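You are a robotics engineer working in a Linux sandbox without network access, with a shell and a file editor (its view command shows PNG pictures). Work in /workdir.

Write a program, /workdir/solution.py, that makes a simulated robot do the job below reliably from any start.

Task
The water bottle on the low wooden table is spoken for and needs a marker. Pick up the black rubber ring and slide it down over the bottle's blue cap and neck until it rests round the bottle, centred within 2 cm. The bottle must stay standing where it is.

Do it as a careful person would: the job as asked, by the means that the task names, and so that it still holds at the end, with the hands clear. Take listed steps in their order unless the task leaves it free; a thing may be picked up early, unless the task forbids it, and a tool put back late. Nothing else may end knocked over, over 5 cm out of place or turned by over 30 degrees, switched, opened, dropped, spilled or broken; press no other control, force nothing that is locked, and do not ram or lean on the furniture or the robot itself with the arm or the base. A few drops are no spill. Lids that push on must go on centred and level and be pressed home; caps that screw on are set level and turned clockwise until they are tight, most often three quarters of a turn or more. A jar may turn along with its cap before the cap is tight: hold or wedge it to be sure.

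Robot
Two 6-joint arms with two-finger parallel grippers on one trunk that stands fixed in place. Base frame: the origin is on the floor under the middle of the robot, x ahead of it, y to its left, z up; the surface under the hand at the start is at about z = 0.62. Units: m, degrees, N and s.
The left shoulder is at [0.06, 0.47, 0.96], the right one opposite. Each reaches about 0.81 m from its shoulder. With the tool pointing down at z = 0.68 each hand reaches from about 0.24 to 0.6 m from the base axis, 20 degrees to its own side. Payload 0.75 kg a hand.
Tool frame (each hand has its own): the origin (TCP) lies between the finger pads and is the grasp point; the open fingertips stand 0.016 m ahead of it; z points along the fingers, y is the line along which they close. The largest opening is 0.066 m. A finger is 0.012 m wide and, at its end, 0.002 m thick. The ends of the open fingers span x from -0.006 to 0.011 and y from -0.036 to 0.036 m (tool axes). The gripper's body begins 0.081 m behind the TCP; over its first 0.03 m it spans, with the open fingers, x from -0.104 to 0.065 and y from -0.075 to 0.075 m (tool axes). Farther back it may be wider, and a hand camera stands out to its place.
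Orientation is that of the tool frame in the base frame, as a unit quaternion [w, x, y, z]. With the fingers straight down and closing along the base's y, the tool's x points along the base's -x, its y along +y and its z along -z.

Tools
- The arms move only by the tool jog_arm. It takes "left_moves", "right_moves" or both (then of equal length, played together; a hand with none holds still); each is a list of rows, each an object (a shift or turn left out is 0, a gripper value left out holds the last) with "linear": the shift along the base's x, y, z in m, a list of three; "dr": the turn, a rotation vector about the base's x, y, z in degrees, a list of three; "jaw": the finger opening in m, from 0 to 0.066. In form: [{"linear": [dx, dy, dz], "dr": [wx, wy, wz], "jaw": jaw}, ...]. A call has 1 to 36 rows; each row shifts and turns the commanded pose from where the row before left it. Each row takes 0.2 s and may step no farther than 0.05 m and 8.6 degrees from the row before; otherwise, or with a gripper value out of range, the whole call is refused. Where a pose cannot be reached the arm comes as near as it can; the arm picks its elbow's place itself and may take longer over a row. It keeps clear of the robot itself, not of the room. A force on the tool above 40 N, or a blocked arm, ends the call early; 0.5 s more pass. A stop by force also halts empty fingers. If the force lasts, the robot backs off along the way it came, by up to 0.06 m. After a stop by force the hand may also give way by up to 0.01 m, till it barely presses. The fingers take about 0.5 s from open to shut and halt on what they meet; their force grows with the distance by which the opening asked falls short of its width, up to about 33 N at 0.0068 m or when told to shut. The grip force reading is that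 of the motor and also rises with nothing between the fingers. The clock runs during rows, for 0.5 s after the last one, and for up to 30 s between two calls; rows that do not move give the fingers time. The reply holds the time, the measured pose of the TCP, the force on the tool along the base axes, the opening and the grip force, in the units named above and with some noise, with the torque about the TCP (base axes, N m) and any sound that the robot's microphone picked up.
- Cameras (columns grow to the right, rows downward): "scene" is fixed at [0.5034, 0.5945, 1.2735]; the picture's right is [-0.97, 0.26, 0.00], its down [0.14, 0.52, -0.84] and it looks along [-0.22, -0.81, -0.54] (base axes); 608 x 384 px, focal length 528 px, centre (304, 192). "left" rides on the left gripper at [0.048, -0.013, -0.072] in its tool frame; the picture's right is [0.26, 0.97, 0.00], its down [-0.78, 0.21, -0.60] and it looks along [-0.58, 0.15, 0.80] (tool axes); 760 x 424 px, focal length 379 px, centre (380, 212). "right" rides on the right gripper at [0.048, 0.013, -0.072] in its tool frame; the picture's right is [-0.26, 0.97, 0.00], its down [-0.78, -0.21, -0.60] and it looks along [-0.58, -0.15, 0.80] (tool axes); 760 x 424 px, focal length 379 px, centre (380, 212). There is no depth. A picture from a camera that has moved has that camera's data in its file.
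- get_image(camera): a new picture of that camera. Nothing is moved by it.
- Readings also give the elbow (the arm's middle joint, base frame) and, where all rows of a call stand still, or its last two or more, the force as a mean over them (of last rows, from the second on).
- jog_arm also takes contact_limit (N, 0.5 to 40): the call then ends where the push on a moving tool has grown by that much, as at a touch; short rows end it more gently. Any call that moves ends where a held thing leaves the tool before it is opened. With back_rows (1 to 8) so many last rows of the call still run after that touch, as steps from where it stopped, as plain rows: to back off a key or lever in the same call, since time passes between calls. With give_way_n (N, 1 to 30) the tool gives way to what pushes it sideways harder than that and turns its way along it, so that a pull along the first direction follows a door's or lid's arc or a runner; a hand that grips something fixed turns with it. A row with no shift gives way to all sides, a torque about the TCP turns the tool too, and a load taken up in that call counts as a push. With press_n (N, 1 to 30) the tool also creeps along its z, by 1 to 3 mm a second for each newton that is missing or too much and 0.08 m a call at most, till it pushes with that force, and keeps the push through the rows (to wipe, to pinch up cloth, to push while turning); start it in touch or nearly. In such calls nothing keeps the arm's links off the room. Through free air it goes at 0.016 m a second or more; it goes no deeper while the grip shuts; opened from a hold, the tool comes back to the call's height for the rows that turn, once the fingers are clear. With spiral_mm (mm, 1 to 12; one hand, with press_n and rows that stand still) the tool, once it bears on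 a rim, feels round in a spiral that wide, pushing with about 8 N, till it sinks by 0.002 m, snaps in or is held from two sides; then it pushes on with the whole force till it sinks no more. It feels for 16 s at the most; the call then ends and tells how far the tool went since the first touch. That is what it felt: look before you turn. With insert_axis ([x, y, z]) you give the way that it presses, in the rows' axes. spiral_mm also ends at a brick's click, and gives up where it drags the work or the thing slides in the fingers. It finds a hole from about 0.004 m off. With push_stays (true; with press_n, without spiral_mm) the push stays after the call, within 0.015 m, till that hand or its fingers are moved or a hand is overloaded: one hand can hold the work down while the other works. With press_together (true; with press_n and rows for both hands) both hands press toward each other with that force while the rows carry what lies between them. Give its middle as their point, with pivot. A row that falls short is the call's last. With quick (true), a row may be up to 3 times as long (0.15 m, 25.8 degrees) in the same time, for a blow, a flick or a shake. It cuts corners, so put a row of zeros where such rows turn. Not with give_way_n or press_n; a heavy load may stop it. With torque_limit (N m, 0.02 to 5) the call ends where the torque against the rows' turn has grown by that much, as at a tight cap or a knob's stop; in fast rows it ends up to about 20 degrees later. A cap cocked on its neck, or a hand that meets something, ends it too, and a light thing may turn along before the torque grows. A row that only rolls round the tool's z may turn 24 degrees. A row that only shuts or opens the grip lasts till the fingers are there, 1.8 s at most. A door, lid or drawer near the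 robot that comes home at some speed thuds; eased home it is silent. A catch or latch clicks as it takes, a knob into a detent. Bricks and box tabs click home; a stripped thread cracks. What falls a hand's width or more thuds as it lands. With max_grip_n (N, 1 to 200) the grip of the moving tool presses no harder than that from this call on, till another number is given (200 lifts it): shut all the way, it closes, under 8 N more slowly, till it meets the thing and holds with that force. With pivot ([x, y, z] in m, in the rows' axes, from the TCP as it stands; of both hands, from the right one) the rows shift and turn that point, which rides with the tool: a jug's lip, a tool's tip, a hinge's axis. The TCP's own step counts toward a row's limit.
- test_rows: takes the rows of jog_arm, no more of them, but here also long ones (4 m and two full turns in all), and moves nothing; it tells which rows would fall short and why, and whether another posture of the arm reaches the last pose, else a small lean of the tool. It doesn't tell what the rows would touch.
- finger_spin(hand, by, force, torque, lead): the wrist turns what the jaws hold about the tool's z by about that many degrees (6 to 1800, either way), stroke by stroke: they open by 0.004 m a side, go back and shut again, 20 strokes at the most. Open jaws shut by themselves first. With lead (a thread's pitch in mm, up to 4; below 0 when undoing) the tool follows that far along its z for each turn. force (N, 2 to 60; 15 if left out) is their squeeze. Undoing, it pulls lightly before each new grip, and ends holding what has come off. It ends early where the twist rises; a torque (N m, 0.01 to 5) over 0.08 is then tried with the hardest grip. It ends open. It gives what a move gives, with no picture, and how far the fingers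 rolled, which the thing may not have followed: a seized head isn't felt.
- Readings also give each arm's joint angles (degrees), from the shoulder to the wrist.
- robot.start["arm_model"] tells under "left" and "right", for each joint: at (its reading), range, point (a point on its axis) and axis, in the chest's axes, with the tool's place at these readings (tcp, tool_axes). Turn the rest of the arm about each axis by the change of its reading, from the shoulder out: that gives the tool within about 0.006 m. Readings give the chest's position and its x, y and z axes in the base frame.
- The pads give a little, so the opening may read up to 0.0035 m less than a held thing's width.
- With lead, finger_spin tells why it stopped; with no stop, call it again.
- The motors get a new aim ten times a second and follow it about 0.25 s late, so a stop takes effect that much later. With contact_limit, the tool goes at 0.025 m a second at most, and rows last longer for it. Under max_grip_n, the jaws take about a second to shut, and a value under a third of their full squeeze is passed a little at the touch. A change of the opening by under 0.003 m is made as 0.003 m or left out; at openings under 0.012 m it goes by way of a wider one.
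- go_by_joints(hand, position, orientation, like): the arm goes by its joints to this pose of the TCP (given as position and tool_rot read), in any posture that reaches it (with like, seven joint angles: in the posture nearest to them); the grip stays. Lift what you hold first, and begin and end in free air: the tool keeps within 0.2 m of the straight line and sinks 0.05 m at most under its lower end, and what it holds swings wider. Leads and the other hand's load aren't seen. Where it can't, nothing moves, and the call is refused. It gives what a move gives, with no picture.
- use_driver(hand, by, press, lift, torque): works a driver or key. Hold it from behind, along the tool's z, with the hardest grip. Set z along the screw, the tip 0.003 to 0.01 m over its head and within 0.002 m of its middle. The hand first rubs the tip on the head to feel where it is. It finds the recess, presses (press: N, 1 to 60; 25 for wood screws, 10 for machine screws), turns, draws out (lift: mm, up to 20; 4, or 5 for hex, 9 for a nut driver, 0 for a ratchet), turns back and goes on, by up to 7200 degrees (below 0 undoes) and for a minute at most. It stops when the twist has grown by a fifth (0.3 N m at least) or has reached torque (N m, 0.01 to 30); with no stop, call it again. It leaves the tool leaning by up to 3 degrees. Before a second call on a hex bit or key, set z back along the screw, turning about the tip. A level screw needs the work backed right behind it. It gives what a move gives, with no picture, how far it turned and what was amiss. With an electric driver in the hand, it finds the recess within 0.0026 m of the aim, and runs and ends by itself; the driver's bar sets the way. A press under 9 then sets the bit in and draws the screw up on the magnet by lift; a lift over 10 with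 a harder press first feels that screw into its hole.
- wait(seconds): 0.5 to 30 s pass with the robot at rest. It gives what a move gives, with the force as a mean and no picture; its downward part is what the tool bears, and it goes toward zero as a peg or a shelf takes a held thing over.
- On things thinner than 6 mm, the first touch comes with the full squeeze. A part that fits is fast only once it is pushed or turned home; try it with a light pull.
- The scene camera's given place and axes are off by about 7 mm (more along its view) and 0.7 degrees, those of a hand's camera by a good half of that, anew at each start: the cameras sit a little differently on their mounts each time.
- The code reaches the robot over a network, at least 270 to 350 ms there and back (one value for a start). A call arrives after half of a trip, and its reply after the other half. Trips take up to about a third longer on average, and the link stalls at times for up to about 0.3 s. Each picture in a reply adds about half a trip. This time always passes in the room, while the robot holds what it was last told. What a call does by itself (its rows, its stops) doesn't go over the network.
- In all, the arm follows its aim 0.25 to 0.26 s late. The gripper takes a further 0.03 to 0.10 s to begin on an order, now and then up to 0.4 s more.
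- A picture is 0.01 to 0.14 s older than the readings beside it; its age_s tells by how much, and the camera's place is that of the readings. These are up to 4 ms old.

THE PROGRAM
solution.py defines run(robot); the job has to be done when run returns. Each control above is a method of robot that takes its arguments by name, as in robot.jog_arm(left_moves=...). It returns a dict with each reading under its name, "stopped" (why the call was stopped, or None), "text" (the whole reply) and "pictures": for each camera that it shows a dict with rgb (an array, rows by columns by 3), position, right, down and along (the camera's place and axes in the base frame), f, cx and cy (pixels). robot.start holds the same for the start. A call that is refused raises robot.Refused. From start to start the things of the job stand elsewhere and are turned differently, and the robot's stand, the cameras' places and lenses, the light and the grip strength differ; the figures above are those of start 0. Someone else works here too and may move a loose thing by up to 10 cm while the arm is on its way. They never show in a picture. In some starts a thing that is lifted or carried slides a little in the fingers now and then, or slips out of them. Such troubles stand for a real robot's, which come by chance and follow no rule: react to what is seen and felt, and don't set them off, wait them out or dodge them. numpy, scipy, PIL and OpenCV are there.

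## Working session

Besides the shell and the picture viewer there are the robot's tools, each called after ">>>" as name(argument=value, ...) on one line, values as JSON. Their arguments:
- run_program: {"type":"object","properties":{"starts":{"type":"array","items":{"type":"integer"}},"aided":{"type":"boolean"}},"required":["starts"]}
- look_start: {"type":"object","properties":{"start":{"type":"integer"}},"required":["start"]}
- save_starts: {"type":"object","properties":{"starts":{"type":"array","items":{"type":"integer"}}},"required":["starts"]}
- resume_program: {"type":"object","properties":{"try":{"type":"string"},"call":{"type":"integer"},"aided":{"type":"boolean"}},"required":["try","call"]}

Start 0 reads:
clock: 0.0
left_position: [0.3689, 0.1981, 1.0064]
left_tool_rot: [-0.004, 0.001, 1.0, 0.004]
left_ft_force: [0.5, -0.3, -0.2]
left_ft_torque: [0.0, 0.06, 0.01]
left_opening: 0.0661
left_grasp_force: 0.1
left_joint angles: [41.4, 11.0, 0.0, 86.0, -0.1, 83.6, 41.3]
left_elbow: [0.1471, 0.3931, 1.2428]
right_position: [0.3225, -0.1463, 1.058]
right_tool_rot: [-0.004, -0.001, 1.0, -0.004]
right_ft_force: [0.0, 0.3, 0.2]
right_ft_torque: [-0.05, 0.02, -0.03]
right_opening: 0.0661
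right_grasp_force: 0.1
right_joint angles: [50.9, 11.9, 0.0, 75.0, 0.0, 93.9, 50.8]
right_elbow: [0.135, -0.377, 1.241]
chest position: [0.0001, -0.0, 0.9601]
chest axes: [[1.0, -0.0002, 0.0], [0.0002, 1.0, 0.0], [0.0, 0.0, 1.0]]
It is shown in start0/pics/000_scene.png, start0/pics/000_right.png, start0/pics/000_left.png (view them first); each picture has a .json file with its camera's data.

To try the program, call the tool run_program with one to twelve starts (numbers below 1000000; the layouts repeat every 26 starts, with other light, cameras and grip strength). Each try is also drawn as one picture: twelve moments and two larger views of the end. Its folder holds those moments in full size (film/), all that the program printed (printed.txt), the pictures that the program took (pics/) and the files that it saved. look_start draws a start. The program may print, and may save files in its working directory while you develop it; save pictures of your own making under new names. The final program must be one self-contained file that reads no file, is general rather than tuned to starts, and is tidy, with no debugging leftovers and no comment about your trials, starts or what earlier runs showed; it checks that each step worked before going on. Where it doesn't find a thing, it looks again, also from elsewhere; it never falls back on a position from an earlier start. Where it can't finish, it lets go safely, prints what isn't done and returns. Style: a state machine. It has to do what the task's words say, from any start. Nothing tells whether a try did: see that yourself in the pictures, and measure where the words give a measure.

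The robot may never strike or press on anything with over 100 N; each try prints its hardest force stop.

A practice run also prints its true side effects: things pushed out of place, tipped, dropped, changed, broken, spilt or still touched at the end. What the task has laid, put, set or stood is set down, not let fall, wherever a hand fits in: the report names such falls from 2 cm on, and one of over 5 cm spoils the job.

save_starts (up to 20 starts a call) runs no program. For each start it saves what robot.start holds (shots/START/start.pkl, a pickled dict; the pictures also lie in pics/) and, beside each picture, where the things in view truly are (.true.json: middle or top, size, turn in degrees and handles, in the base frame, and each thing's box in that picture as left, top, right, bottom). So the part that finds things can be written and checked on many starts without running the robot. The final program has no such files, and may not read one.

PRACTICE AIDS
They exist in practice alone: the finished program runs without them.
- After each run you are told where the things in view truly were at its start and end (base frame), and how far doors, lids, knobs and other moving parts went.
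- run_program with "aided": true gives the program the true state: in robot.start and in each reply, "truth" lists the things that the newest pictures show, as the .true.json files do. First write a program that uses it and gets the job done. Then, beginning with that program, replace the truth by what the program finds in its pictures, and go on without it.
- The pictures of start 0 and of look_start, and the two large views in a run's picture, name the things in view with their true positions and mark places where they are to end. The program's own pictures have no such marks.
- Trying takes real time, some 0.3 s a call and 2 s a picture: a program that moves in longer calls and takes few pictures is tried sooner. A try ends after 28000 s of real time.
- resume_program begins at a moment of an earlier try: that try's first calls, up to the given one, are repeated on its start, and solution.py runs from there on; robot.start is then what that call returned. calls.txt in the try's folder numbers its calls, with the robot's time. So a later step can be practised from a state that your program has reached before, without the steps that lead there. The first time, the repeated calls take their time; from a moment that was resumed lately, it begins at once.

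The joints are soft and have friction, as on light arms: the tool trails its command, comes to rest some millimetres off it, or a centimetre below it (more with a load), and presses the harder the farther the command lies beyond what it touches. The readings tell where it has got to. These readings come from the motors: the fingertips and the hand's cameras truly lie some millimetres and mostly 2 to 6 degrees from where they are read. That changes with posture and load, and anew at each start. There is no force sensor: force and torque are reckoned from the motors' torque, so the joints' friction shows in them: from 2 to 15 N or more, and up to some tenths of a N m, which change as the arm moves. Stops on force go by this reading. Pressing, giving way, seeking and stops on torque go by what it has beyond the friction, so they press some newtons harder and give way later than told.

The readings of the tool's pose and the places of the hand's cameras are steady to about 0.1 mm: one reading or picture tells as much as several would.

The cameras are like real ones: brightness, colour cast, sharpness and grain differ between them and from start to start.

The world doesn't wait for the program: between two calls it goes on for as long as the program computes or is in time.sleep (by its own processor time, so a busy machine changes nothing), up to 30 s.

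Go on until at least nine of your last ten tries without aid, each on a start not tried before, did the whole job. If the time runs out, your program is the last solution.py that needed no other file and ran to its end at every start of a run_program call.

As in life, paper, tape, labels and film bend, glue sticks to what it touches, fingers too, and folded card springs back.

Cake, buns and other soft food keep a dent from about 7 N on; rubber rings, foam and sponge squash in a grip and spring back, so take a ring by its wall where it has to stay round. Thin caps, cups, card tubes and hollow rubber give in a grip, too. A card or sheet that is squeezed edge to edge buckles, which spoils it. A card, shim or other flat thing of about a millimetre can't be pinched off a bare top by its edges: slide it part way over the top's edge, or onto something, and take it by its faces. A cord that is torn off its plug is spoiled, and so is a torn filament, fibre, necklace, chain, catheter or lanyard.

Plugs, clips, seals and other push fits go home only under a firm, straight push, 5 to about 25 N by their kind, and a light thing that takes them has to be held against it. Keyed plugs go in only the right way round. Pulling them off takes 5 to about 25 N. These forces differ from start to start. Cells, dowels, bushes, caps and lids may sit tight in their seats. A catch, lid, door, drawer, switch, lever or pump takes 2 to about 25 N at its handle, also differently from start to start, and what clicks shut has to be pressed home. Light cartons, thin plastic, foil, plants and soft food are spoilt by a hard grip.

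```bash
cd /workdir; ls -laR . | head -50; cat start0/pics/*.json; nproc; python3 --version
```

```text
.:
total 16
drwxr-xr-x  4 agent agent 4096 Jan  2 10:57 .
drwxr-xr-x 22 root  root  4096 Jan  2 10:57 ..
drwxr-xr-x  2 agent agent 4096 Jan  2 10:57 pics
drwxr-xr-x  3 agent agent 4096 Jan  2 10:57 start0

./pics:
total 8
drwxr-xr-x 2 agent agent 4096 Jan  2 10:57 .
drwxr-xr-x 4 agent agent 4096 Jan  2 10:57 ..

./start0:
total 12
drwxr-xr-x 3 agent agent 4096 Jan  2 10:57 .
drwxr-xr-x 4 agent agent 4096 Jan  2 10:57 ..
drwxr-xr-x 2 agent agent 4096 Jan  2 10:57 pics

./start0/pics:
total 1064
drwxr-xr-x 2 agent agent   4096 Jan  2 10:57 .
drwxr-xr-x 3 agent agent   4096 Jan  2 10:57 ..
-rw-r--r-- 1 agent agent    198 Jan  1  1970 000_left.json
-rw-r--r-- 1 agent agent 412954 Jan  1  1970 000_left.png
-rw-r--r-- 1 agent agent    201 Jan  1  1970 000_right.json
-rw-r--r-- 1 agent agent 320666 Jan  1  1970 000_right.png
-rw-r--r-- 1 agent agent    198 Jan  1  1970 000_scene.json
-rw-r--r-- 1 agent agent 331416 Jan  1  1970 000_scene.png
{"position": [0.3192, 0.1843, 1.0801], "right": [-0.2554, 0.9668, 0.0109], "down": [0.7807, 0.1995, 0.5922], "along": [0.5703, 0.1598, -0.8057], "f": 379.1, "cx": 380.0, "cy": 212.0, "age_s": 0.032}{"position": [0.2744, -0.1322, 1.1292], "right": [0.2543, 0.9671, -0.0113], "down": [0.7806, -0.1984, 0.5927], "along": [0.5709, -0.1595, -0.8053], "f": 379.1, "cx": 380.0, "cy": 212.0, "age_s": 0.044}{"position": [0.5034, 0.5945, 1.2735], "right": [-0.9658, 0.2593, 0.0], "down": [0.1401, 0.5218, -0.8415], "along": [-0.2182, -0.8127, -0.5403], "f": 527.5, "cx": 304.0, "cy": 192.0, "age_s": 0.114}2
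Python 3.13.15
```

View /workdir/start0/pics/000_scene.png

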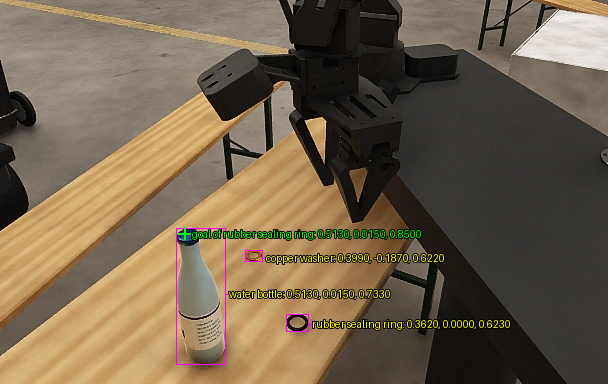

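View /workdir/start0/pics/000_right.png

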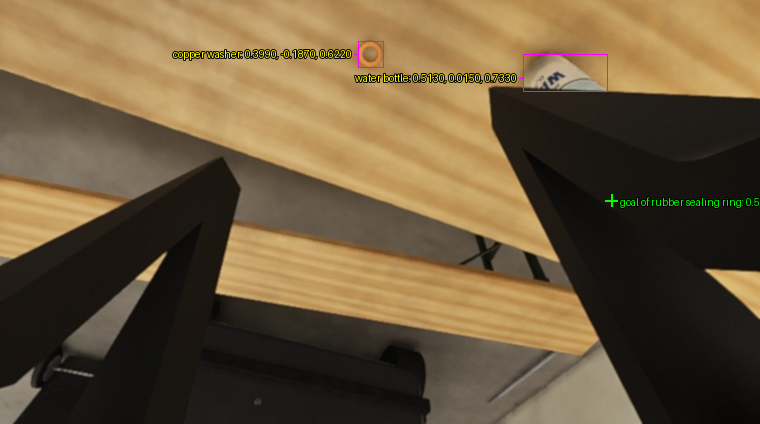

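View /workdir/start0/pics/000_left.png

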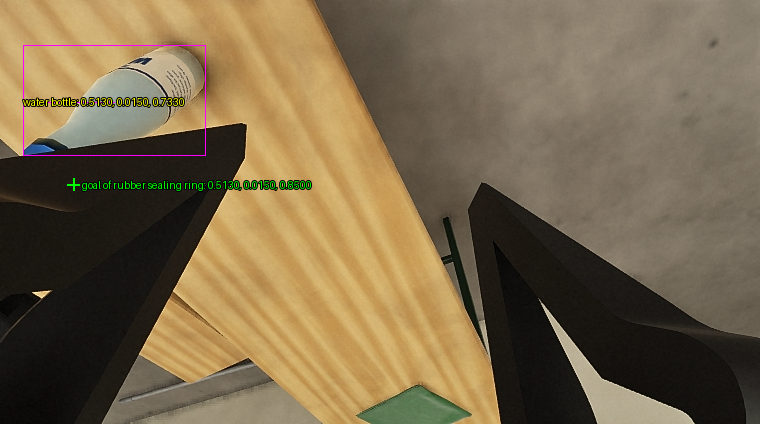

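>>> save_starts(starts=[0,1,2,3,4,5,6,7,8,9,10,11,12])

```text
shots/0: start.pkl, pics/000_scene.true.json, pics/000_right.true.json, pics/000_left.true.json
shots/1: start.pkl, pics/000_scene.true.json, pics/000_right.true.json, pics/000_left.true.json
shots/2: start.pkl, pics/000_scene.true.json, pics/000_right.true.json, pics/000_left.true.json
shots/3: start.pkl, pics/000_scene.true.json, pics/000_right.true.json, pics/000_left.true.json
shots/4: start.pkl, pics/000_scene.true.json, pics/000_right.true.json, pics/000_left.true.json
shots/5: start.pkl, pics/000_scene.true.json, pics/000_right.true.json, pics/000_left.true.json
shots/6: start.pkl, pics/000_scene.true.json, pics/000_right.true.json, pics/000_left.true.json
shots/7: start.pkl, pics/000_scene.true.json, pics/000_right.true.json, pics/000_left.true.json
shots/8: start.pkl, pics/000_scene.true.json, pics/000_right.true.json, pics/000_left.true.json
shots/9: start.pkl, pics/000_scene.true.json, pics/000_right.true.json, pics/000_left.true.json
shots/10: start.pkl, pics/000_scene.true.json, pics/000_right.true.json, pics/000_left.true.json
shots/11: start.pkl, pics/000_scene.true.json, pics/000_right.true.json, pics/000_left.true.json
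shots/12: start.pkl, pics/000_scene.true.json, pics/000_right.true.json, pics/000_left.true.json
```

```bash
cd /workdir; ls shots/0 shots/0/pics; cat shots/0/pics/*.true.json; python3 -c "
import pickle,pprint
d=pickle.load(open('shots/0/start.pkl','rb'))
for k,v in d.items():
    if k=='pictures':
        for c,p in v.items():
            print(c,{a:(b.shape if hasattr(b,'shape') and a=='rgb' else b) for a,b in p.items()})
    else:
        print(k, repr(v))
"
```

```text
shots/0:
pics
start.pkl

shots/0/pics:
000_left.json
000_left.png
000_left.true.json
000_right.json
000_right.png
000_right.true.json
000_scene.json
000_scene.png
000_scene.true.json
{"time_s": 0.0, "things": [{"name": "rubber sealing ring", "centre": [0.362, 0.0, 0.623], "size": [0.036, 0.036, 0.005], "yaw": 124.0, "tilt": 0, "foot_top_z": [0.62, 0.625]}, {"name": "water bottle", "centre": [0.513, 0.015, 0.733], "size": [0.06, 0.057, 0.227], "yaw": -29.0, "tilt": 0, "foot_top_z": [0.62, 0.847], "box": [23, 45, 205, 155]}, {"name": "copper washer", "centre": [0.399, -0.187, 0.622], "size": [0.032, 0.032, 0.003], "yaw": 45.0, "tilt": 0, "foot_top_z": [0.62, 0.623]}]}{"time_s": 0.0, "things": [{"name": "rubber sealing ring", "centre": [0.362, 0.0, 0.623], "size": [0.036, 0.036, 0.005], "yaw": 124.0, "tilt": 0, "foot_top_z": [0.62, 0.625]}, {"name": "water bottle", "centre": [0.513, 0.015, 0.733], "size": [0.06, 0.057, 0.227], "yaw": -29.0, "tilt": 0, "foot_top_z": [0.62, 0.847], "box": [523, 54, 607, 91]}, {"name": "copper washer", "centre": [0.399, -0.187, 0.622], "size": [0.032, 0.032, 0.003], "yaw": 45.0, "tilt": 0, "foot_top_z": [0.62, 0.623], "box": [358, 41, 383, 67]}]}{"time_s": 0.0, "things": [{"name": "rubber sealing ring", "centre": [0.362, 0.0, 0.623], "size": [0.036, 0.036, 0.005], "yaw":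 124.0, "tilt": 0, "foot_top_z": [0.62, 0.625], "box": [286, 314, 308, 331]}, {"name": "water bottle", "centre": [0.513, 0.015, 0.733], "size": [0.06, 0.057, 0.227], "yaw": -29.0, "tilt": 0, "foot_top_z": [0.62, 0.847], "box": [176, 228, 225, 364]}, {"name": "copper washer", "centre": [0.399, -0.187, 0.622], "size": [0.032, 0.032, 0.003], "yaw": 45.0, "tilt": 0, "foot_top_z": [0.62, 0.623], "box": [245, 250, 262, 261]}]}stopped None
text 'clock: 0.0\nleft_position: [0.3689, 0.1981, 1.0064]\nleft_tool_rot: [-0.004, 0.001, 1.0, 0.004]\nleft_ft_force: [0.5, -0.3, -0.2]\nleft_ft_torque: [0.0, 0.06, 0.01]\nleft_opening: 0.0661\nleft_grasp_force: 0.1\nleft_joint angles: [41.4, 11.0, 0.0, 86.0, -0.1, 83.6, 41.3]\nleft_elbow: [0.1471, 0.3931, 1.2428]\nright_position: [0.3225, -0.1463, 1.058]\nright_tool_rot: [-0.004, -0.001, 1.0, -0.004]\nright_ft_force: [0.0, 0.3, 0.2]\nright_ft_torque: [-0.05, 0.02, -0.03]\nright_opening: 0.0661\nright_grasp_force: 0.1\nright_joint angles: [50.9, 11.9, 0.0, 75.0, 0.0, 93.9, 50.8]\nright_elbow: [0.135, -0.377, 1.241]\nchest position: [0.0001, -0.0, 0.9601]\nchest axes: [[1.0, -0.0002, 0.0], [0.0002, 1.0, 0.0], [0.0, 0.0, 1.0]]'
clock 0.0
left_position [0.3689, 0.1981, 1.0064]
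left_tool_rot [-0.004, 0.001, 1.0, 0.004]
left_ft_force [0.5, -0.3, -0.2]
left_ft_torque [0.0, 0.06, 0.01]
left_opening 0.0661
left_grasp_force 0.1
left_joint angles [41.4, 11.0, 0.0, 86.0, -0.1, 83.6, 41.3]
left_elbow [0.1471, 0.3931, 1.2428]
right_position [0.3225, -0.1463, 1.058]
right_tool_rot [-0.004, -0.001, 1.0, -0.004]
right_ft_force [0.0, 0.3, 0.2]
right_ft_torque [-0.05, 0.02, -0.03]
right_opening 0.0661
right_grasp_force 0.1
right_joint angles [50.9, 11.9, 0.0, 75.0, 0.0, 93.9, 50.8]
right_elbow [0.135, -0.377, 1.241]
chest position [0.0001, -0.0, 0.9601]
chest axes [[1.0, -0.0002, 0.0], [0.0002, 1.0, 0.0], [0.0, 0.0, 1.0]]
scene {'position': array([0.5034, 0.5945, 1.2735]), 'right': array([-0.9658,  0.2593,  0.    ]), 'down': array([ 0.1401,  0.5218, -0.8415]), 'along': array([-0.2182, -0.8127, -0.5403]), 'f': 527.5, 'cx': 304.0, 'cy': 192.0, 'age_s': 0.114, 'rgb': (384, 608, 3)}
right {'position': array([ 0.2744, -0.1322,  1.1292]), 'right': array([ 0.2543,  0.9671, -0.0113]), 'down': array([ 0.7806, -0.1984,  0.5927]), 'along': array([ 0.5709, -0.1595, -0.8053]), 'f': 379.1, 'cx': 380.0, 'cy': 212.0, 'age_s': 0.044, 'rgb': (424, 760, 3)}
left {'position': array([0.3192, 0.1843, 1.0801]), 'right': array([-0.2554,  0.9668,  0.0109]), 'down': array([0.7807, 0.1995, 0.5922]), 'along': array([ 0.5703,  0.1598, -0.8057]), 'f': 379.1, 'cx': 380.0, 'cy': 212.0, 'age_s': 0.032, 'rgb': (424, 760, 3)}
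arm_model {'left': {'at': [41.4, 11.04, 0.0, 86.05, -0.07, 83.63, 41.29], 'range': [[-175.0, 175.0], [-104.0, 70.0], [0.0, 0.0], [2.0, 178.0], [-175.0, 175.0], [-105.0, 126.0], [-175.0, 175.0]], 'point': [[0.06, 0.47, -0.0481], [0.06, 0.47, 0.0], [0.06, 0.47, 0.0], [0.1469, 0.3934, 0.283], [0.2958, 0.2621, 0.2584], [0.3703, 0.1965, 0.246], [0.3694, 0.1975, 0.1413]], 'axis': [[0.0, 0.0, -1.0], [0.6613, 0.7502, 0.0], [0.0, 0.0, 0.0], [0.6613, 0.7502, 0.0], [-0.7444, 0.6562, 0.1234], [0.6614, 0.7501, 0.0011], [0.0087, -0.0091, 0.9999]], 'slides': [False, False, False, False, False, False, False], 'tcp': [0.3686, 0.1983, 0.0463], 'tool_axes': [[-1.0, 0.0012, 0.0079], [0.0013, 1.0, 0.0091], [-0.0079, 0.0091, -0.9999]]}, 'right': {'at': [50.93, 11.85, 0.0, 75.01, 0.02, 93.85, 50.82], 'range': [[-175.0, 175.0], [-104.0, 70.0], [0.0, 0.0], [2.0, 178.0], [-175.0, 175.0], [-105.0, 126.0], [-175.0, 175.0]], 'point': [[0.06, -0.47, -0.048], [0.06, -0.47, 0.0], [0.06, -0.47, 0.0], [0.1356, -0.3769, 0.2814], [0.2614, -0.2219, 0.2923], [0.3243, -0.1443, 0.2978], [0.3235, -0.1453, 0.1931]], 'axis': [[0.0, 0.0, 1.0], [-0.7764, 0.6302, 0.0], [0.0, 0.0, 0.0], [-0.7764, 0.6302, 0.0], [0.6293, 0.7753, 0.0548], [-0.7764, 0.6302, 0.0004], [-0.0082, -0.0094, -0.9999]], 'slides': [False, False, False, False, False, False, False], 'tcp': [0.3228, -0.1462, 0.0981], 'tool_axes': [[-1.0, -0.0012, 0.0074], [-0.0012, 1.0, -0.0094], [-0.0074, -0.0094, -0.9999]]}}
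```

>>> save_starts(starts=[13,14,15,16,17,18,19,20,21,22,23,24,25])

```text
shots/13: start.pkl, pics/000_scene.true.json, pics/000_right.true.json, pics/000_left.true.json
shots/14: start.pkl, pics/000_scene.true.json, pics/000_right.true.json, pics/000_left.true.json
shots/15: start.pkl, pics/000_scene.true.json, pics/000_right.true.json, pics/000_left.true.json
shots/16: start.pkl, pics/000_scene.true.json, pics/000_right.true.json, pics/000_left.true.json
shots/17: start.pkl, pics/000_scene.true.json, pics/000_right.true.json, pics/000_left.true.json
shots/18: start.pkl, pics/000_scene.true.json, pics/000_right.true.json, pics/000_left.true.json
shots/19: start.pkl, pics/000_scene.true.json, pics/000_right.true.json, pics/000_left.true.json
shots/20: start.pkl, pics/000_scene.true.json, pics/000_right.true.json, pics/000_left.true.json
shots/21: start.pkl, pics/000_scene.true.json, pics/000_right.true.json, pics/000_left.true.json
shots/22: start.pkl, pics/000_scene.true.json, pics/000_right.true.json, pics/000_left.true.json
shots/23: start.pkl, pics/000_scene.true.json, pics/000_right.true.json, pics/000_left.true.json
shots/24: start.pkl, pics/000_scene.true.json, pics/000_right.true.json, pics/000_left.true.json
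shots/25: start.pkl, pics/000_scene.true.json, pics/000_right.true.json, pics/000_left.true.json
```

```bash
cd /workdir; mkdir -p dev; cat > dev/summ.py <<'E'
import pickle,json,sys,glob
import numpy as np
for s in range(26):
    try: d=pickle.load(open(f'shots/{s}/start.pkl','rb'))
    except Exception: continue
    t=json.load(open(f'shots/{s}/pics/000_scene.true.json'))
    p=d['pictures']['scene']
    print(s,'L',d['left_position'],'R',d['right_position'],'chest',d['chest position'],'cam',p['position'],p['along'],p['f'],p['rgb'].shape)
    for th in t['things']: print('    ',th['name'],th['centre'],th['size'],th['yaw'],th['foot_top_z'],th.get('box'))
E
python3 dev/summ.py
```

```text
0 L [0.3689, 0.1981, 1.0064] R [0.3225, -0.1463, 1.058] chest [0.0001, -0.0, 0.9601] cam [0.5034 0.5945 1.2735] [-0.2182 -0.8127 -0.5403] 527.5 (384, 608, 3)
     rubber sealing ring [0.362, 0.0, 0.623] [0.036, 0.036, 0.005] 124.0 [0.62, 0.625] [286, 314, 308, 331]
     water bottle [0.513, 0.015, 0.733] [0.06, 0.057, 0.227] -29.0 [0.62, 0.847] [176, 228, 225, 364]
     copper washer [0.399, -0.187, 0.622] [0.032, 0.032, 0.003] 45.0 [0.62, 0.623] [245, 250, 262, 261]
1 L [0.3685, 0.1984, 1.0023] R [0.3304, -0.1275, 1.05] chest [0.0001, 0.0, 0.96] cam [0.7309 0.4357 1.3518] [-0.5103 -0.5901 -0.6256] 527.5 (384, 608, 3)
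     rubber sealing ring [0.355, -0.058, 0.623] [0.036, 0.036, 0.005] 73.0 [0.62, 0.625] [273, 293, 293, 310]
     water bottle [0.524, 0.057, 0.733] [0.06, 0.057, 0.227] 72.0 [0.62, 0.847] [216, 301, 263, 384]
2 L [0.3302, 0.1269, 0.999] R [0.3975, -0.2921, 1.002] chest [-0.0001, 0.0001, 0.9599] cam [ 1.0056 -0.6272  1.4602] [-0.658   0.5332 -0.5317] 527.5 (384, 608, 3)
     rubber sealing ring [0.339, 0.007, 0.623] [0.036, 0.036, 0.005] 46.0 [0.62, 0.625] [329, 284, 344, 296]
     water bottle [0.361, -0.1, 0.733] [0.06, 0.057, 0.227] 115.0 [0.62, 0.847] [291, 229, 321, 326]
     copper washer [0.52, 0.11, 0.622] [0.032, 0.032, 0.003] -135.0 [0.62, 0.623] [420, 309, 435, 320]
3 L [0.2788, 0.0826, 1.0706] R [0.3727, -0.1899, 1.0085] chest [-0.0001, -0.0001, 0.96] cam [0.6716 0.2285 1.4785] [-0.5086 -0.3025 -0.8061] 527.5 (384, 608, 3)
     rubber sealing ring [0.256, -0.238, 0.623] [0.036, 0.036, 0.005] -103.0 [0.62, 0.625] [198, 197, 216, 213]
     water bottle [0.446, 0.127, 0.733] [0.06, 0.057, 0.227] 46.0 [0.62, 0.847] [300, 324, 342, 384]
     copper washer [0.349, -0.3, 0.622] [0.032, 0.032, 0.003] 90.0 [0.62, 0.623] [143, 218, 160, 233]
4 L [0.3698, 0.4591, 0.9937] R [0.2891, 0.016, 0.9527] chest [-0.0002, 0.0, 0.9601] cam [0.8414 0.072  1.2401] [-0.8026  0.2461 -0.5434] 451.8 (384, 608, 3)
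     rubber sealing ring [0.312, 0.096, 0.623] [0.036, 0.036, 0.005] -128.0 [0.62, 0.625] [214, 318, 235, 335]
     water bottle [0.281, 0.175, 0.733] [0.06, 0.057, 0.227] 70.0 [0.62, 0.847] [244, 198, 281, 316]
     copper washer [0.41, -0.077, 0.622] [0.032, 0.032, 0.003] 90.0 [0.62, 0.623] None
5 L [0.3172, 0.1584, 1.0674] R [0.3625, -0.2074, 0.9796] chest [0.0001, 0.0002, 0.96] cam [ 0.6707 -0.7576  1.6116] [-0.3191  0.6588 -0.6813] 527.5 (384, 608, 3)
     rubber sealing ring [0.381, -0.137, 0.623] [0.036, 0.036, 0.005] -128.0 [0.62, 0.625] [298, 300, 315, 314]
     water bottle [0.462, 0.117, 0.733] [0.06, 0.057, 0.227] 171.0 [0.62, 0.847] [368, 170, 397, 250]
     copper washer [0.516, -0.25, 0.622] [0.032, 0.032, 0.003] 90.0 [0.62, 0.623] [335, 367, 351, 383]
6 L [0.4105, 0.3853, 1.0584] R [0.353, -0.003, 0.9521] chest [0.0001, 0.0, 0.96] cam [ 0.783  -0.0871  1.3749] [-0.5745  0.3847 -0.7225] 467.2 (384, 608, 3)
     rubber sealing ring [0.474, 0.153, 0.623] [0.036, 0.036, 0.005] 143.0 [0.62, 0.625] [305, 320, 326, 340]
     water bottle [0.397, 0.176, 0.733] [0.06, 0.057, 0.227] 6.0 [0.62, 0.847] [284, 204, 320, 305]
     copper washer [0.46, -0.129, 0.622] [0.032, 0.032, 0.003] 90.0 [0.62, 0.623] None
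7 L [0.369, 0.357, 1.0848] R [0.2888, -0.0276, 1.0474] chest [0.0001, 0.0, 0.96] cam [0.7286 0.5982 1.2934] [-0.5726 -0.6244 -0.5312] 527.5 (384, 608, 3)
     rubber sealing ring [0.418, 0.02, 0.623] [0.036, 0.036, 0.005] -10.0 [0.62, 0.625] [196, 324, 218, 341]
     water bottle [0.319, 0.191, 0.733] [0.06, 0.057, 0.227] -60.0 [0.62, 0.847] [300, 243, 341, 375]
8 L [0.3324, 0.3153, 1.0693] R [0.351, -0.0435, 1.0098] chest [-0.0001, -0.0002, 0.9598] cam [ 1.2735 -0.5146  1.7869] [-0.6763  0.394  -0.6224] 527.5 (384, 608, 3)
     rubber sealing ring [0.347, -0.076, 0.623] [0.036, 0.036, 0.005] -61.0 [0.62, 0.625] [264, 283, 276, 294]
     water bottle [0.273, 0.249, 0.733] [0.06, 0.057, 0.227] -76.0 [0.62, 0.847] [339, 176, 360, 241]
     copper washer [0.41, -0.186, 0.622] [0.032, 0.032, 0.003] 90.0 [0.62, 0.623] [239, 315, 251, 325]
9 L [0.3842, 0.2624, 0.9951] R [0.3506, -0.0476, 0.9815] chest [-0.0001, 0.0, 0.96] cam [-0.1129 -0.5838  1.6022] [ 0.3829  0.6474 -0.659 ] 527.5 (384, 608, 3)
     rubber sealing ring [0.35, 0.002, 0.623] [0.036, 0.036, 0.005] 135.0 [0.62, 0.625] [345, 297, 361, 311]
     water bottle [0.4, 0.184, 0.733] [0.06, 0.057, 0.227] -10.0 [0.62, 0.847] [317, 172, 343, 254]
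     copper washer [0.332, -0.2, 0.622] [0.032, 0.032, 0.003] 90.0 [0.62, 0.623] None
10 L [0.3321, 0.1227, 0.9962] R [0.358, -0.2168, 1.0636] chest [0.0001, 0.0, 0.96] cam [0.3737 0.565  1.2766] [ 0.0023 -0.8345 -0.5511] 527.5 (384, 608, 3)
     rubber sealing ring [0.446, -0.115, 0.623] [0.036, 0.036, 0.005] 89.0 [0.62, 0.625] [262, 279, 282, 295]
     water bottle [0.498, 0.064, 0.733] [0.06, 0.057, 0.227] 103.0 [0.62, 0.847] [201, 250, 250, 384]
11 L [0.2974, 0.4078, 1.0657] R [0.3535, 0.0034, 0.9529] chest [0.0, -0.0, 0.9601] cam [ 0.7377 -0.1092  1.4736] [-0.5468  0.3473 -0.7619] 493.2 (384, 608, 3)
     rubber sealing ring [0.346, 0.005, 0.623] [0.036, 0.036, 0.005] 155.0 [0.62, 0.625] [228, 325, 248, 344]
     water bottle [0.42, 0.41, 0.733] [0.06, 0.057, 0.227] 156.0 [0.62, 0.847] [417, 186, 467, 276]
     copper washer [0.46, -0.076, 0.622] [0.032, 0.032, 0.003] 90.0 [0.62, 0.623] None
12 L [0.3508, 0.3819, 1.0171] R [0.3538, -0.011, 0.9527] chest [-0.0, -0.0, 0.96] cam [0.7188 0.479  1.379 ] [-0.567  -0.5063 -0.6498] 527.5 (384, 608, 3)
     rubber sealing ring [0.4, 0.089, 0.623] [0.036, 0.036, 0.005] 18.0 [0.62, 0.625] [234, 330, 256, 350]
     water bottle [0.324, 0.18, 0.733] [0.06, 0.057, 0.227] 28.0 [0.62, 0.847] [299, 242, 339, 358]
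     copper washer [0.462, -0.2, 0.622] [0.032, 0.032, 0.003] 90.0 [0.62, 0.623] [104, 264, 122, 277]
13 L [0.344, 0.0828, 0.9885] R [0.3974, -0.2632, 0.9901] chest [-0.0, 0.0002, 0.9599] cam [-0.0921 -0.4136  1.3946] [ 0.5551  0.5228 -0.647 ] 527.5 (384, 608, 3)
     rubber sealing ring [0.466, -0.159, 0.623] [0.036, 0.036, 0.005] 102.0 [0.62, 0.625] [396, 307, 416, 325]
     water bottle [0.332, -0.001, 0.733] [0.06, 0.057, 0.227] 84.0 [0.62, 0.847] [272, 215, 308, 324]
14 L [0.4367, 0.2401, 0.9837] R [0.2814, -0.0709, 1.0728] chest [-0.0, -0.0, 0.9599] cam [ 0.8847 -0.1474  1.2741] [-0.7612  0.3236 -0.562 ] 527.5 (384, 608, 3)
     rubber sealing ring [0.307, -0.035, 0.623] [0.036, 0.036, 0.005] -121.0 [0.62, 0.625] [217, 312, 239, 330]
     water bottle [0.496, 0.101, 0.733] [0.06, 0.057, 0.227] 123.0 [0.62, 0.847] [337, 260, 386, 384]
15 L [0.4465, 0.3633, 1.0441] R [0.2876, -0.0378, 1.0374] chest [-0.0001, -0.0001, 0.96] cam [ 0.8022 -0.2652  1.3857] [-0.5433  0.4668 -0.6978] 386.4 (384, 608, 3)
     rubber sealing ring [0.495, -0.051, 0.623] [0.036, 0.036, 0.005] 39.0 [0.62, 0.625] [282, 323, 300, 341]
     water bottle [0.393, 0.293, 0.733] [0.06, 0.057, 0.227] -33.0 [0.62, 0.847] [356, 150, 385, 229]
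     copper washer [0.41, -0.134, 0.622] [0.032, 0.032, 0.003] 90.0 [0.62, 0.623] [226, 320, 242, 335]
16 L [0.391, 0.1485, 0.9802] R [0.3107, -0.1708, 1.0611] chest [-0.0001, 0.0, 0.9601] cam [ 0.6591 -0.3118  1.4695] [-0.4331  0.4006 -0.8075] 432.3 (384, 608, 3)
     rubber sealing ring [0.408, -0.172, 0.623] [0.036, 0.036, 0.005] 77.0 [0.62, 0.625] [257, 316, 275, 334]
     water bottle [0.457, 0.088, 0.733] [0.06, 0.057, 0.227] -121.0 [0.62, 0.847] [358, 196, 395, 271]
17 L [0.3448, 0.0796, 0.9886] R [0.3756, -0.2489, 1.0725] chest [0.0001, -0.0, 0.96] cam [ 0.6149 -0.6913  1.2183] [-0.3374  0.8148 -0.4715] 454.6 (384, 608, 3)
     rubber sealing ring [0.402, -0.145, 0.623] [0.036, 0.036, 0.005] 146.0 [0.62, 0.625] [301, 324, 321, 341]
     water bottle [0.505, 0.045, 0.733] [0.06, 0.057, 0.227] 61.0 [0.62, 0.847] [379, 178, 416, 291]
18 L [0.3646, 0.2053, 0.9928] R [0.3521, -0.0396, 1.015] chest [0.0001, 0.0001, 0.96] cam [ 1.1755 -0.3255  1.5011] [-0.7191  0.3754 -0.5848] 527.5 (384, 608, 3)
     rubber sealing ring [0.384, 0.006, 0.623] [0.036, 0.036, 0.005] -58.0 [0.62, 0.625] [263, 276, 279, 288]
     water bottle [0.557, 0.182, 0.733] [0.06, 0.057, 0.227] 25.0 [0.62, 0.847] [364, 221, 397, 315]
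     copper washer [0.46, -0.211, 0.622] [0.032, 0.032, 0.003] 90.0 [0.62, 0.623] [182, 337, 198, 350]
19 L [0.3748, 0.1858, 0.9786] R [0.3324, -0.1224, 1.009] chest [-0.0, -0.0002, 0.96] cam [ 0.6019 -0.2863  1.4574] [-0.3967  0.4637 -0.7923] 455.5 (384, 608, 3)
     rubber sealing ring [0.439, -0.006, 0.623] [0.036, 0.036, 0.005] 52.0 [0.62, 0.625] [320, 315, 339, 334]
     water bottle [0.343, 0.124, 0.733] [0.06, 0.057, 0.227] -100.0 [0.62, 0.847] [318, 179, 351, 262]
     copper washer [0.41, -0.255, 0.622] [0.032, 0.032, 0.003] 90.0 [0.62, 0.623] None
20 L [0.3677, 0.1996, 1.0185] R [0.347, -0.0711, 1.0199] chest [0.0001, 0.0002, 0.96] cam [ 0.695  -0.3318  1.3693] [-0.508   0.527  -0.6813] 527.5 (384, 608, 3)
     rubber sealing ring [0.288, 0.015, 0.623] [0.036, 0.036, 0.005] -98.0 [0.62, 0.625] [265, 300, 286, 319]
     water bottle [0.499, 0.095, 0.733] [0.06, 0.057, 0.227] 108.0 [0.62, 0.847] [386, 255, 437, 373]
     copper washer [0.374, -0.25, 0.622] [0.032, 0.032, 0.003] 90.0 [0.62, 0.623] None
21 L [0.2733, 0.097, 1.0678] R [0.3993, -0.2429, 1.0281] chest [0.0, -0.0001, 0.9599] cam [-0.0753 -0.3574  1.3659] [ 0.6388  0.4342 -0.6351] 527.5 (384, 608, 3)
     rubber sealing ring [0.387, -0.031, 0.623] [0.036, 0.036, 0.005] -102.0 [0.62, 0.625] [297, 307, 318, 325]
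     water bottle [0.448, -0.099, 0.733] [0.06, 0.057, 0.227] -148.0 [0.62, 0.847] [342, 208, 381, 323]
22 L [0.3285, 0.1324, 0.9955] R [0.3404, -0.0952, 0.9967] chest [0.0001, -0.0, 0.9599] cam [ 0.7183 -0.4677  1.2264] [-0.5331  0.6843 -0.4976] 527.5 (384, 608, 3)
     rubber sealing ring [0.38, 0.047, 0.623] [0.036, 0.036, 0.005] -119.0 [0.62, 0.625] [319, 316, 341, 333]
     water bottle [0.474, 0.005, 0.733] [0.06, 0.057, 0.227] 8.0 [0.62, 0.847] [346, 238, 394, 384]
     copper washer [0.446, 0.3, 0.622] [0.032, 0.032, 0.003] -90.0 [0.62, 0.623] [430, 258, 447, 270]
23 L [0.2997, 0.4173, 1.0301] R [0.2888, 0.0178, 0.9955] chest [0.0, 0.0001, 0.96] cam [0.6262 0.5963 1.3513] [-0.5358 -0.5711 -0.6219] 527.5 (384, 608, 3)
     rubber sealing ring [0.365, 0.075, 0.623] [0.036, 0.036, 0.005] 25.0 [0.62, 0.625] [201, 326, 223, 345]
     water bottle [0.303, 0.319, 0.733] [0.06, 0.057, 0.227] 91.0 [0.62, 0.847] [322, 304, 368, 384]
     copper washer [0.41, -0.051, 0.622] [0.032, 0.032, 0.003] 90.0 [0.62, 0.623] [141, 299, 160, 314]
24 L [0.4214, 0.3701, 1.0315] R [0.3532, 0.0167, 0.9526] chest [-0.0001, -0.0001, 0.96] cam [0.7983 0.1627 1.4832] [-0.6488 -0.0043 -0.7609] 527.5 (384, 608, 3)
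     rubber sealing ring [0.36, -0.075, 0.623] [0.036, 0.036, 0.005] -37.0 [0.62, 0.625] [158, 313, 179, 333]
     water bottle [0.411, 0.364, 0.733] [0.06, 0.057, 0.227] -16.0 [0.62, 0.847] [404, 275, 460, 369]
     copper washer [0.46, -0.104, 0.622] [0.032, 0.032, 0.003] 90.0 [0.62, 0.623] [131, 369, 151, 384]
25 L [0.3766, 0.1824, 1.0153] R [0.3129, -0.1671, 1.0696] chest [0.0, -0.0, 0.96] cam [0.701  0.5426 1.3922] [-0.4765 -0.6494 -0.5926] 527.5 (384, 608, 3)
     rubber sealing ring [0.569, -0.138, 0.623] [0.036, 0.036, 0.005] 132.0 [0.62, 0.625] [137, 319, 157, 336]
     water bottle [0.301, 0.151, 0.733] [0.06, 0.057, 0.227] 45.0 [0.62, 0.847] [344, 265, 385, 379]
```

```bash
cd /workdir; cat > dev/mont.py <<'E'
import pickle,sys
import numpy as np, cv2
def mont(ims,cols):
    h=max(i.shape[0] for i in ims); w=max(i.shape[1] for i in ims)
    rows=(len(ims)+cols-1)//cols
    o=np.zeros((rows*h,cols*w,3),np.uint8)
    for k,i in enumerate(ims):
        o[k//cols*h:k//cols*h+i.shape[0],k%cols*w:k%cols*w+i.shape[1]]=i
    return o
if __name__=='__main__':
  for part,rng in enumerate([range(0,9),range(9,18),range(18,26)]):
    ims=[]
    for s in rng:
        d=pickle.load(open(f'shots/{s}/start.pkl','rb'))
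        im=d['pictures']['scene']['rgb'][:,:,::-1].copy()
        cv2.putText(im,str(s),(5,25),0,0.8,(0,0,255),2)
        ims.append(im)
    cv2.imwrite(f'dev/scene{part}.png',mont(ims,3))
E
python3 dev/mont.py
```

```text
(no output)
```

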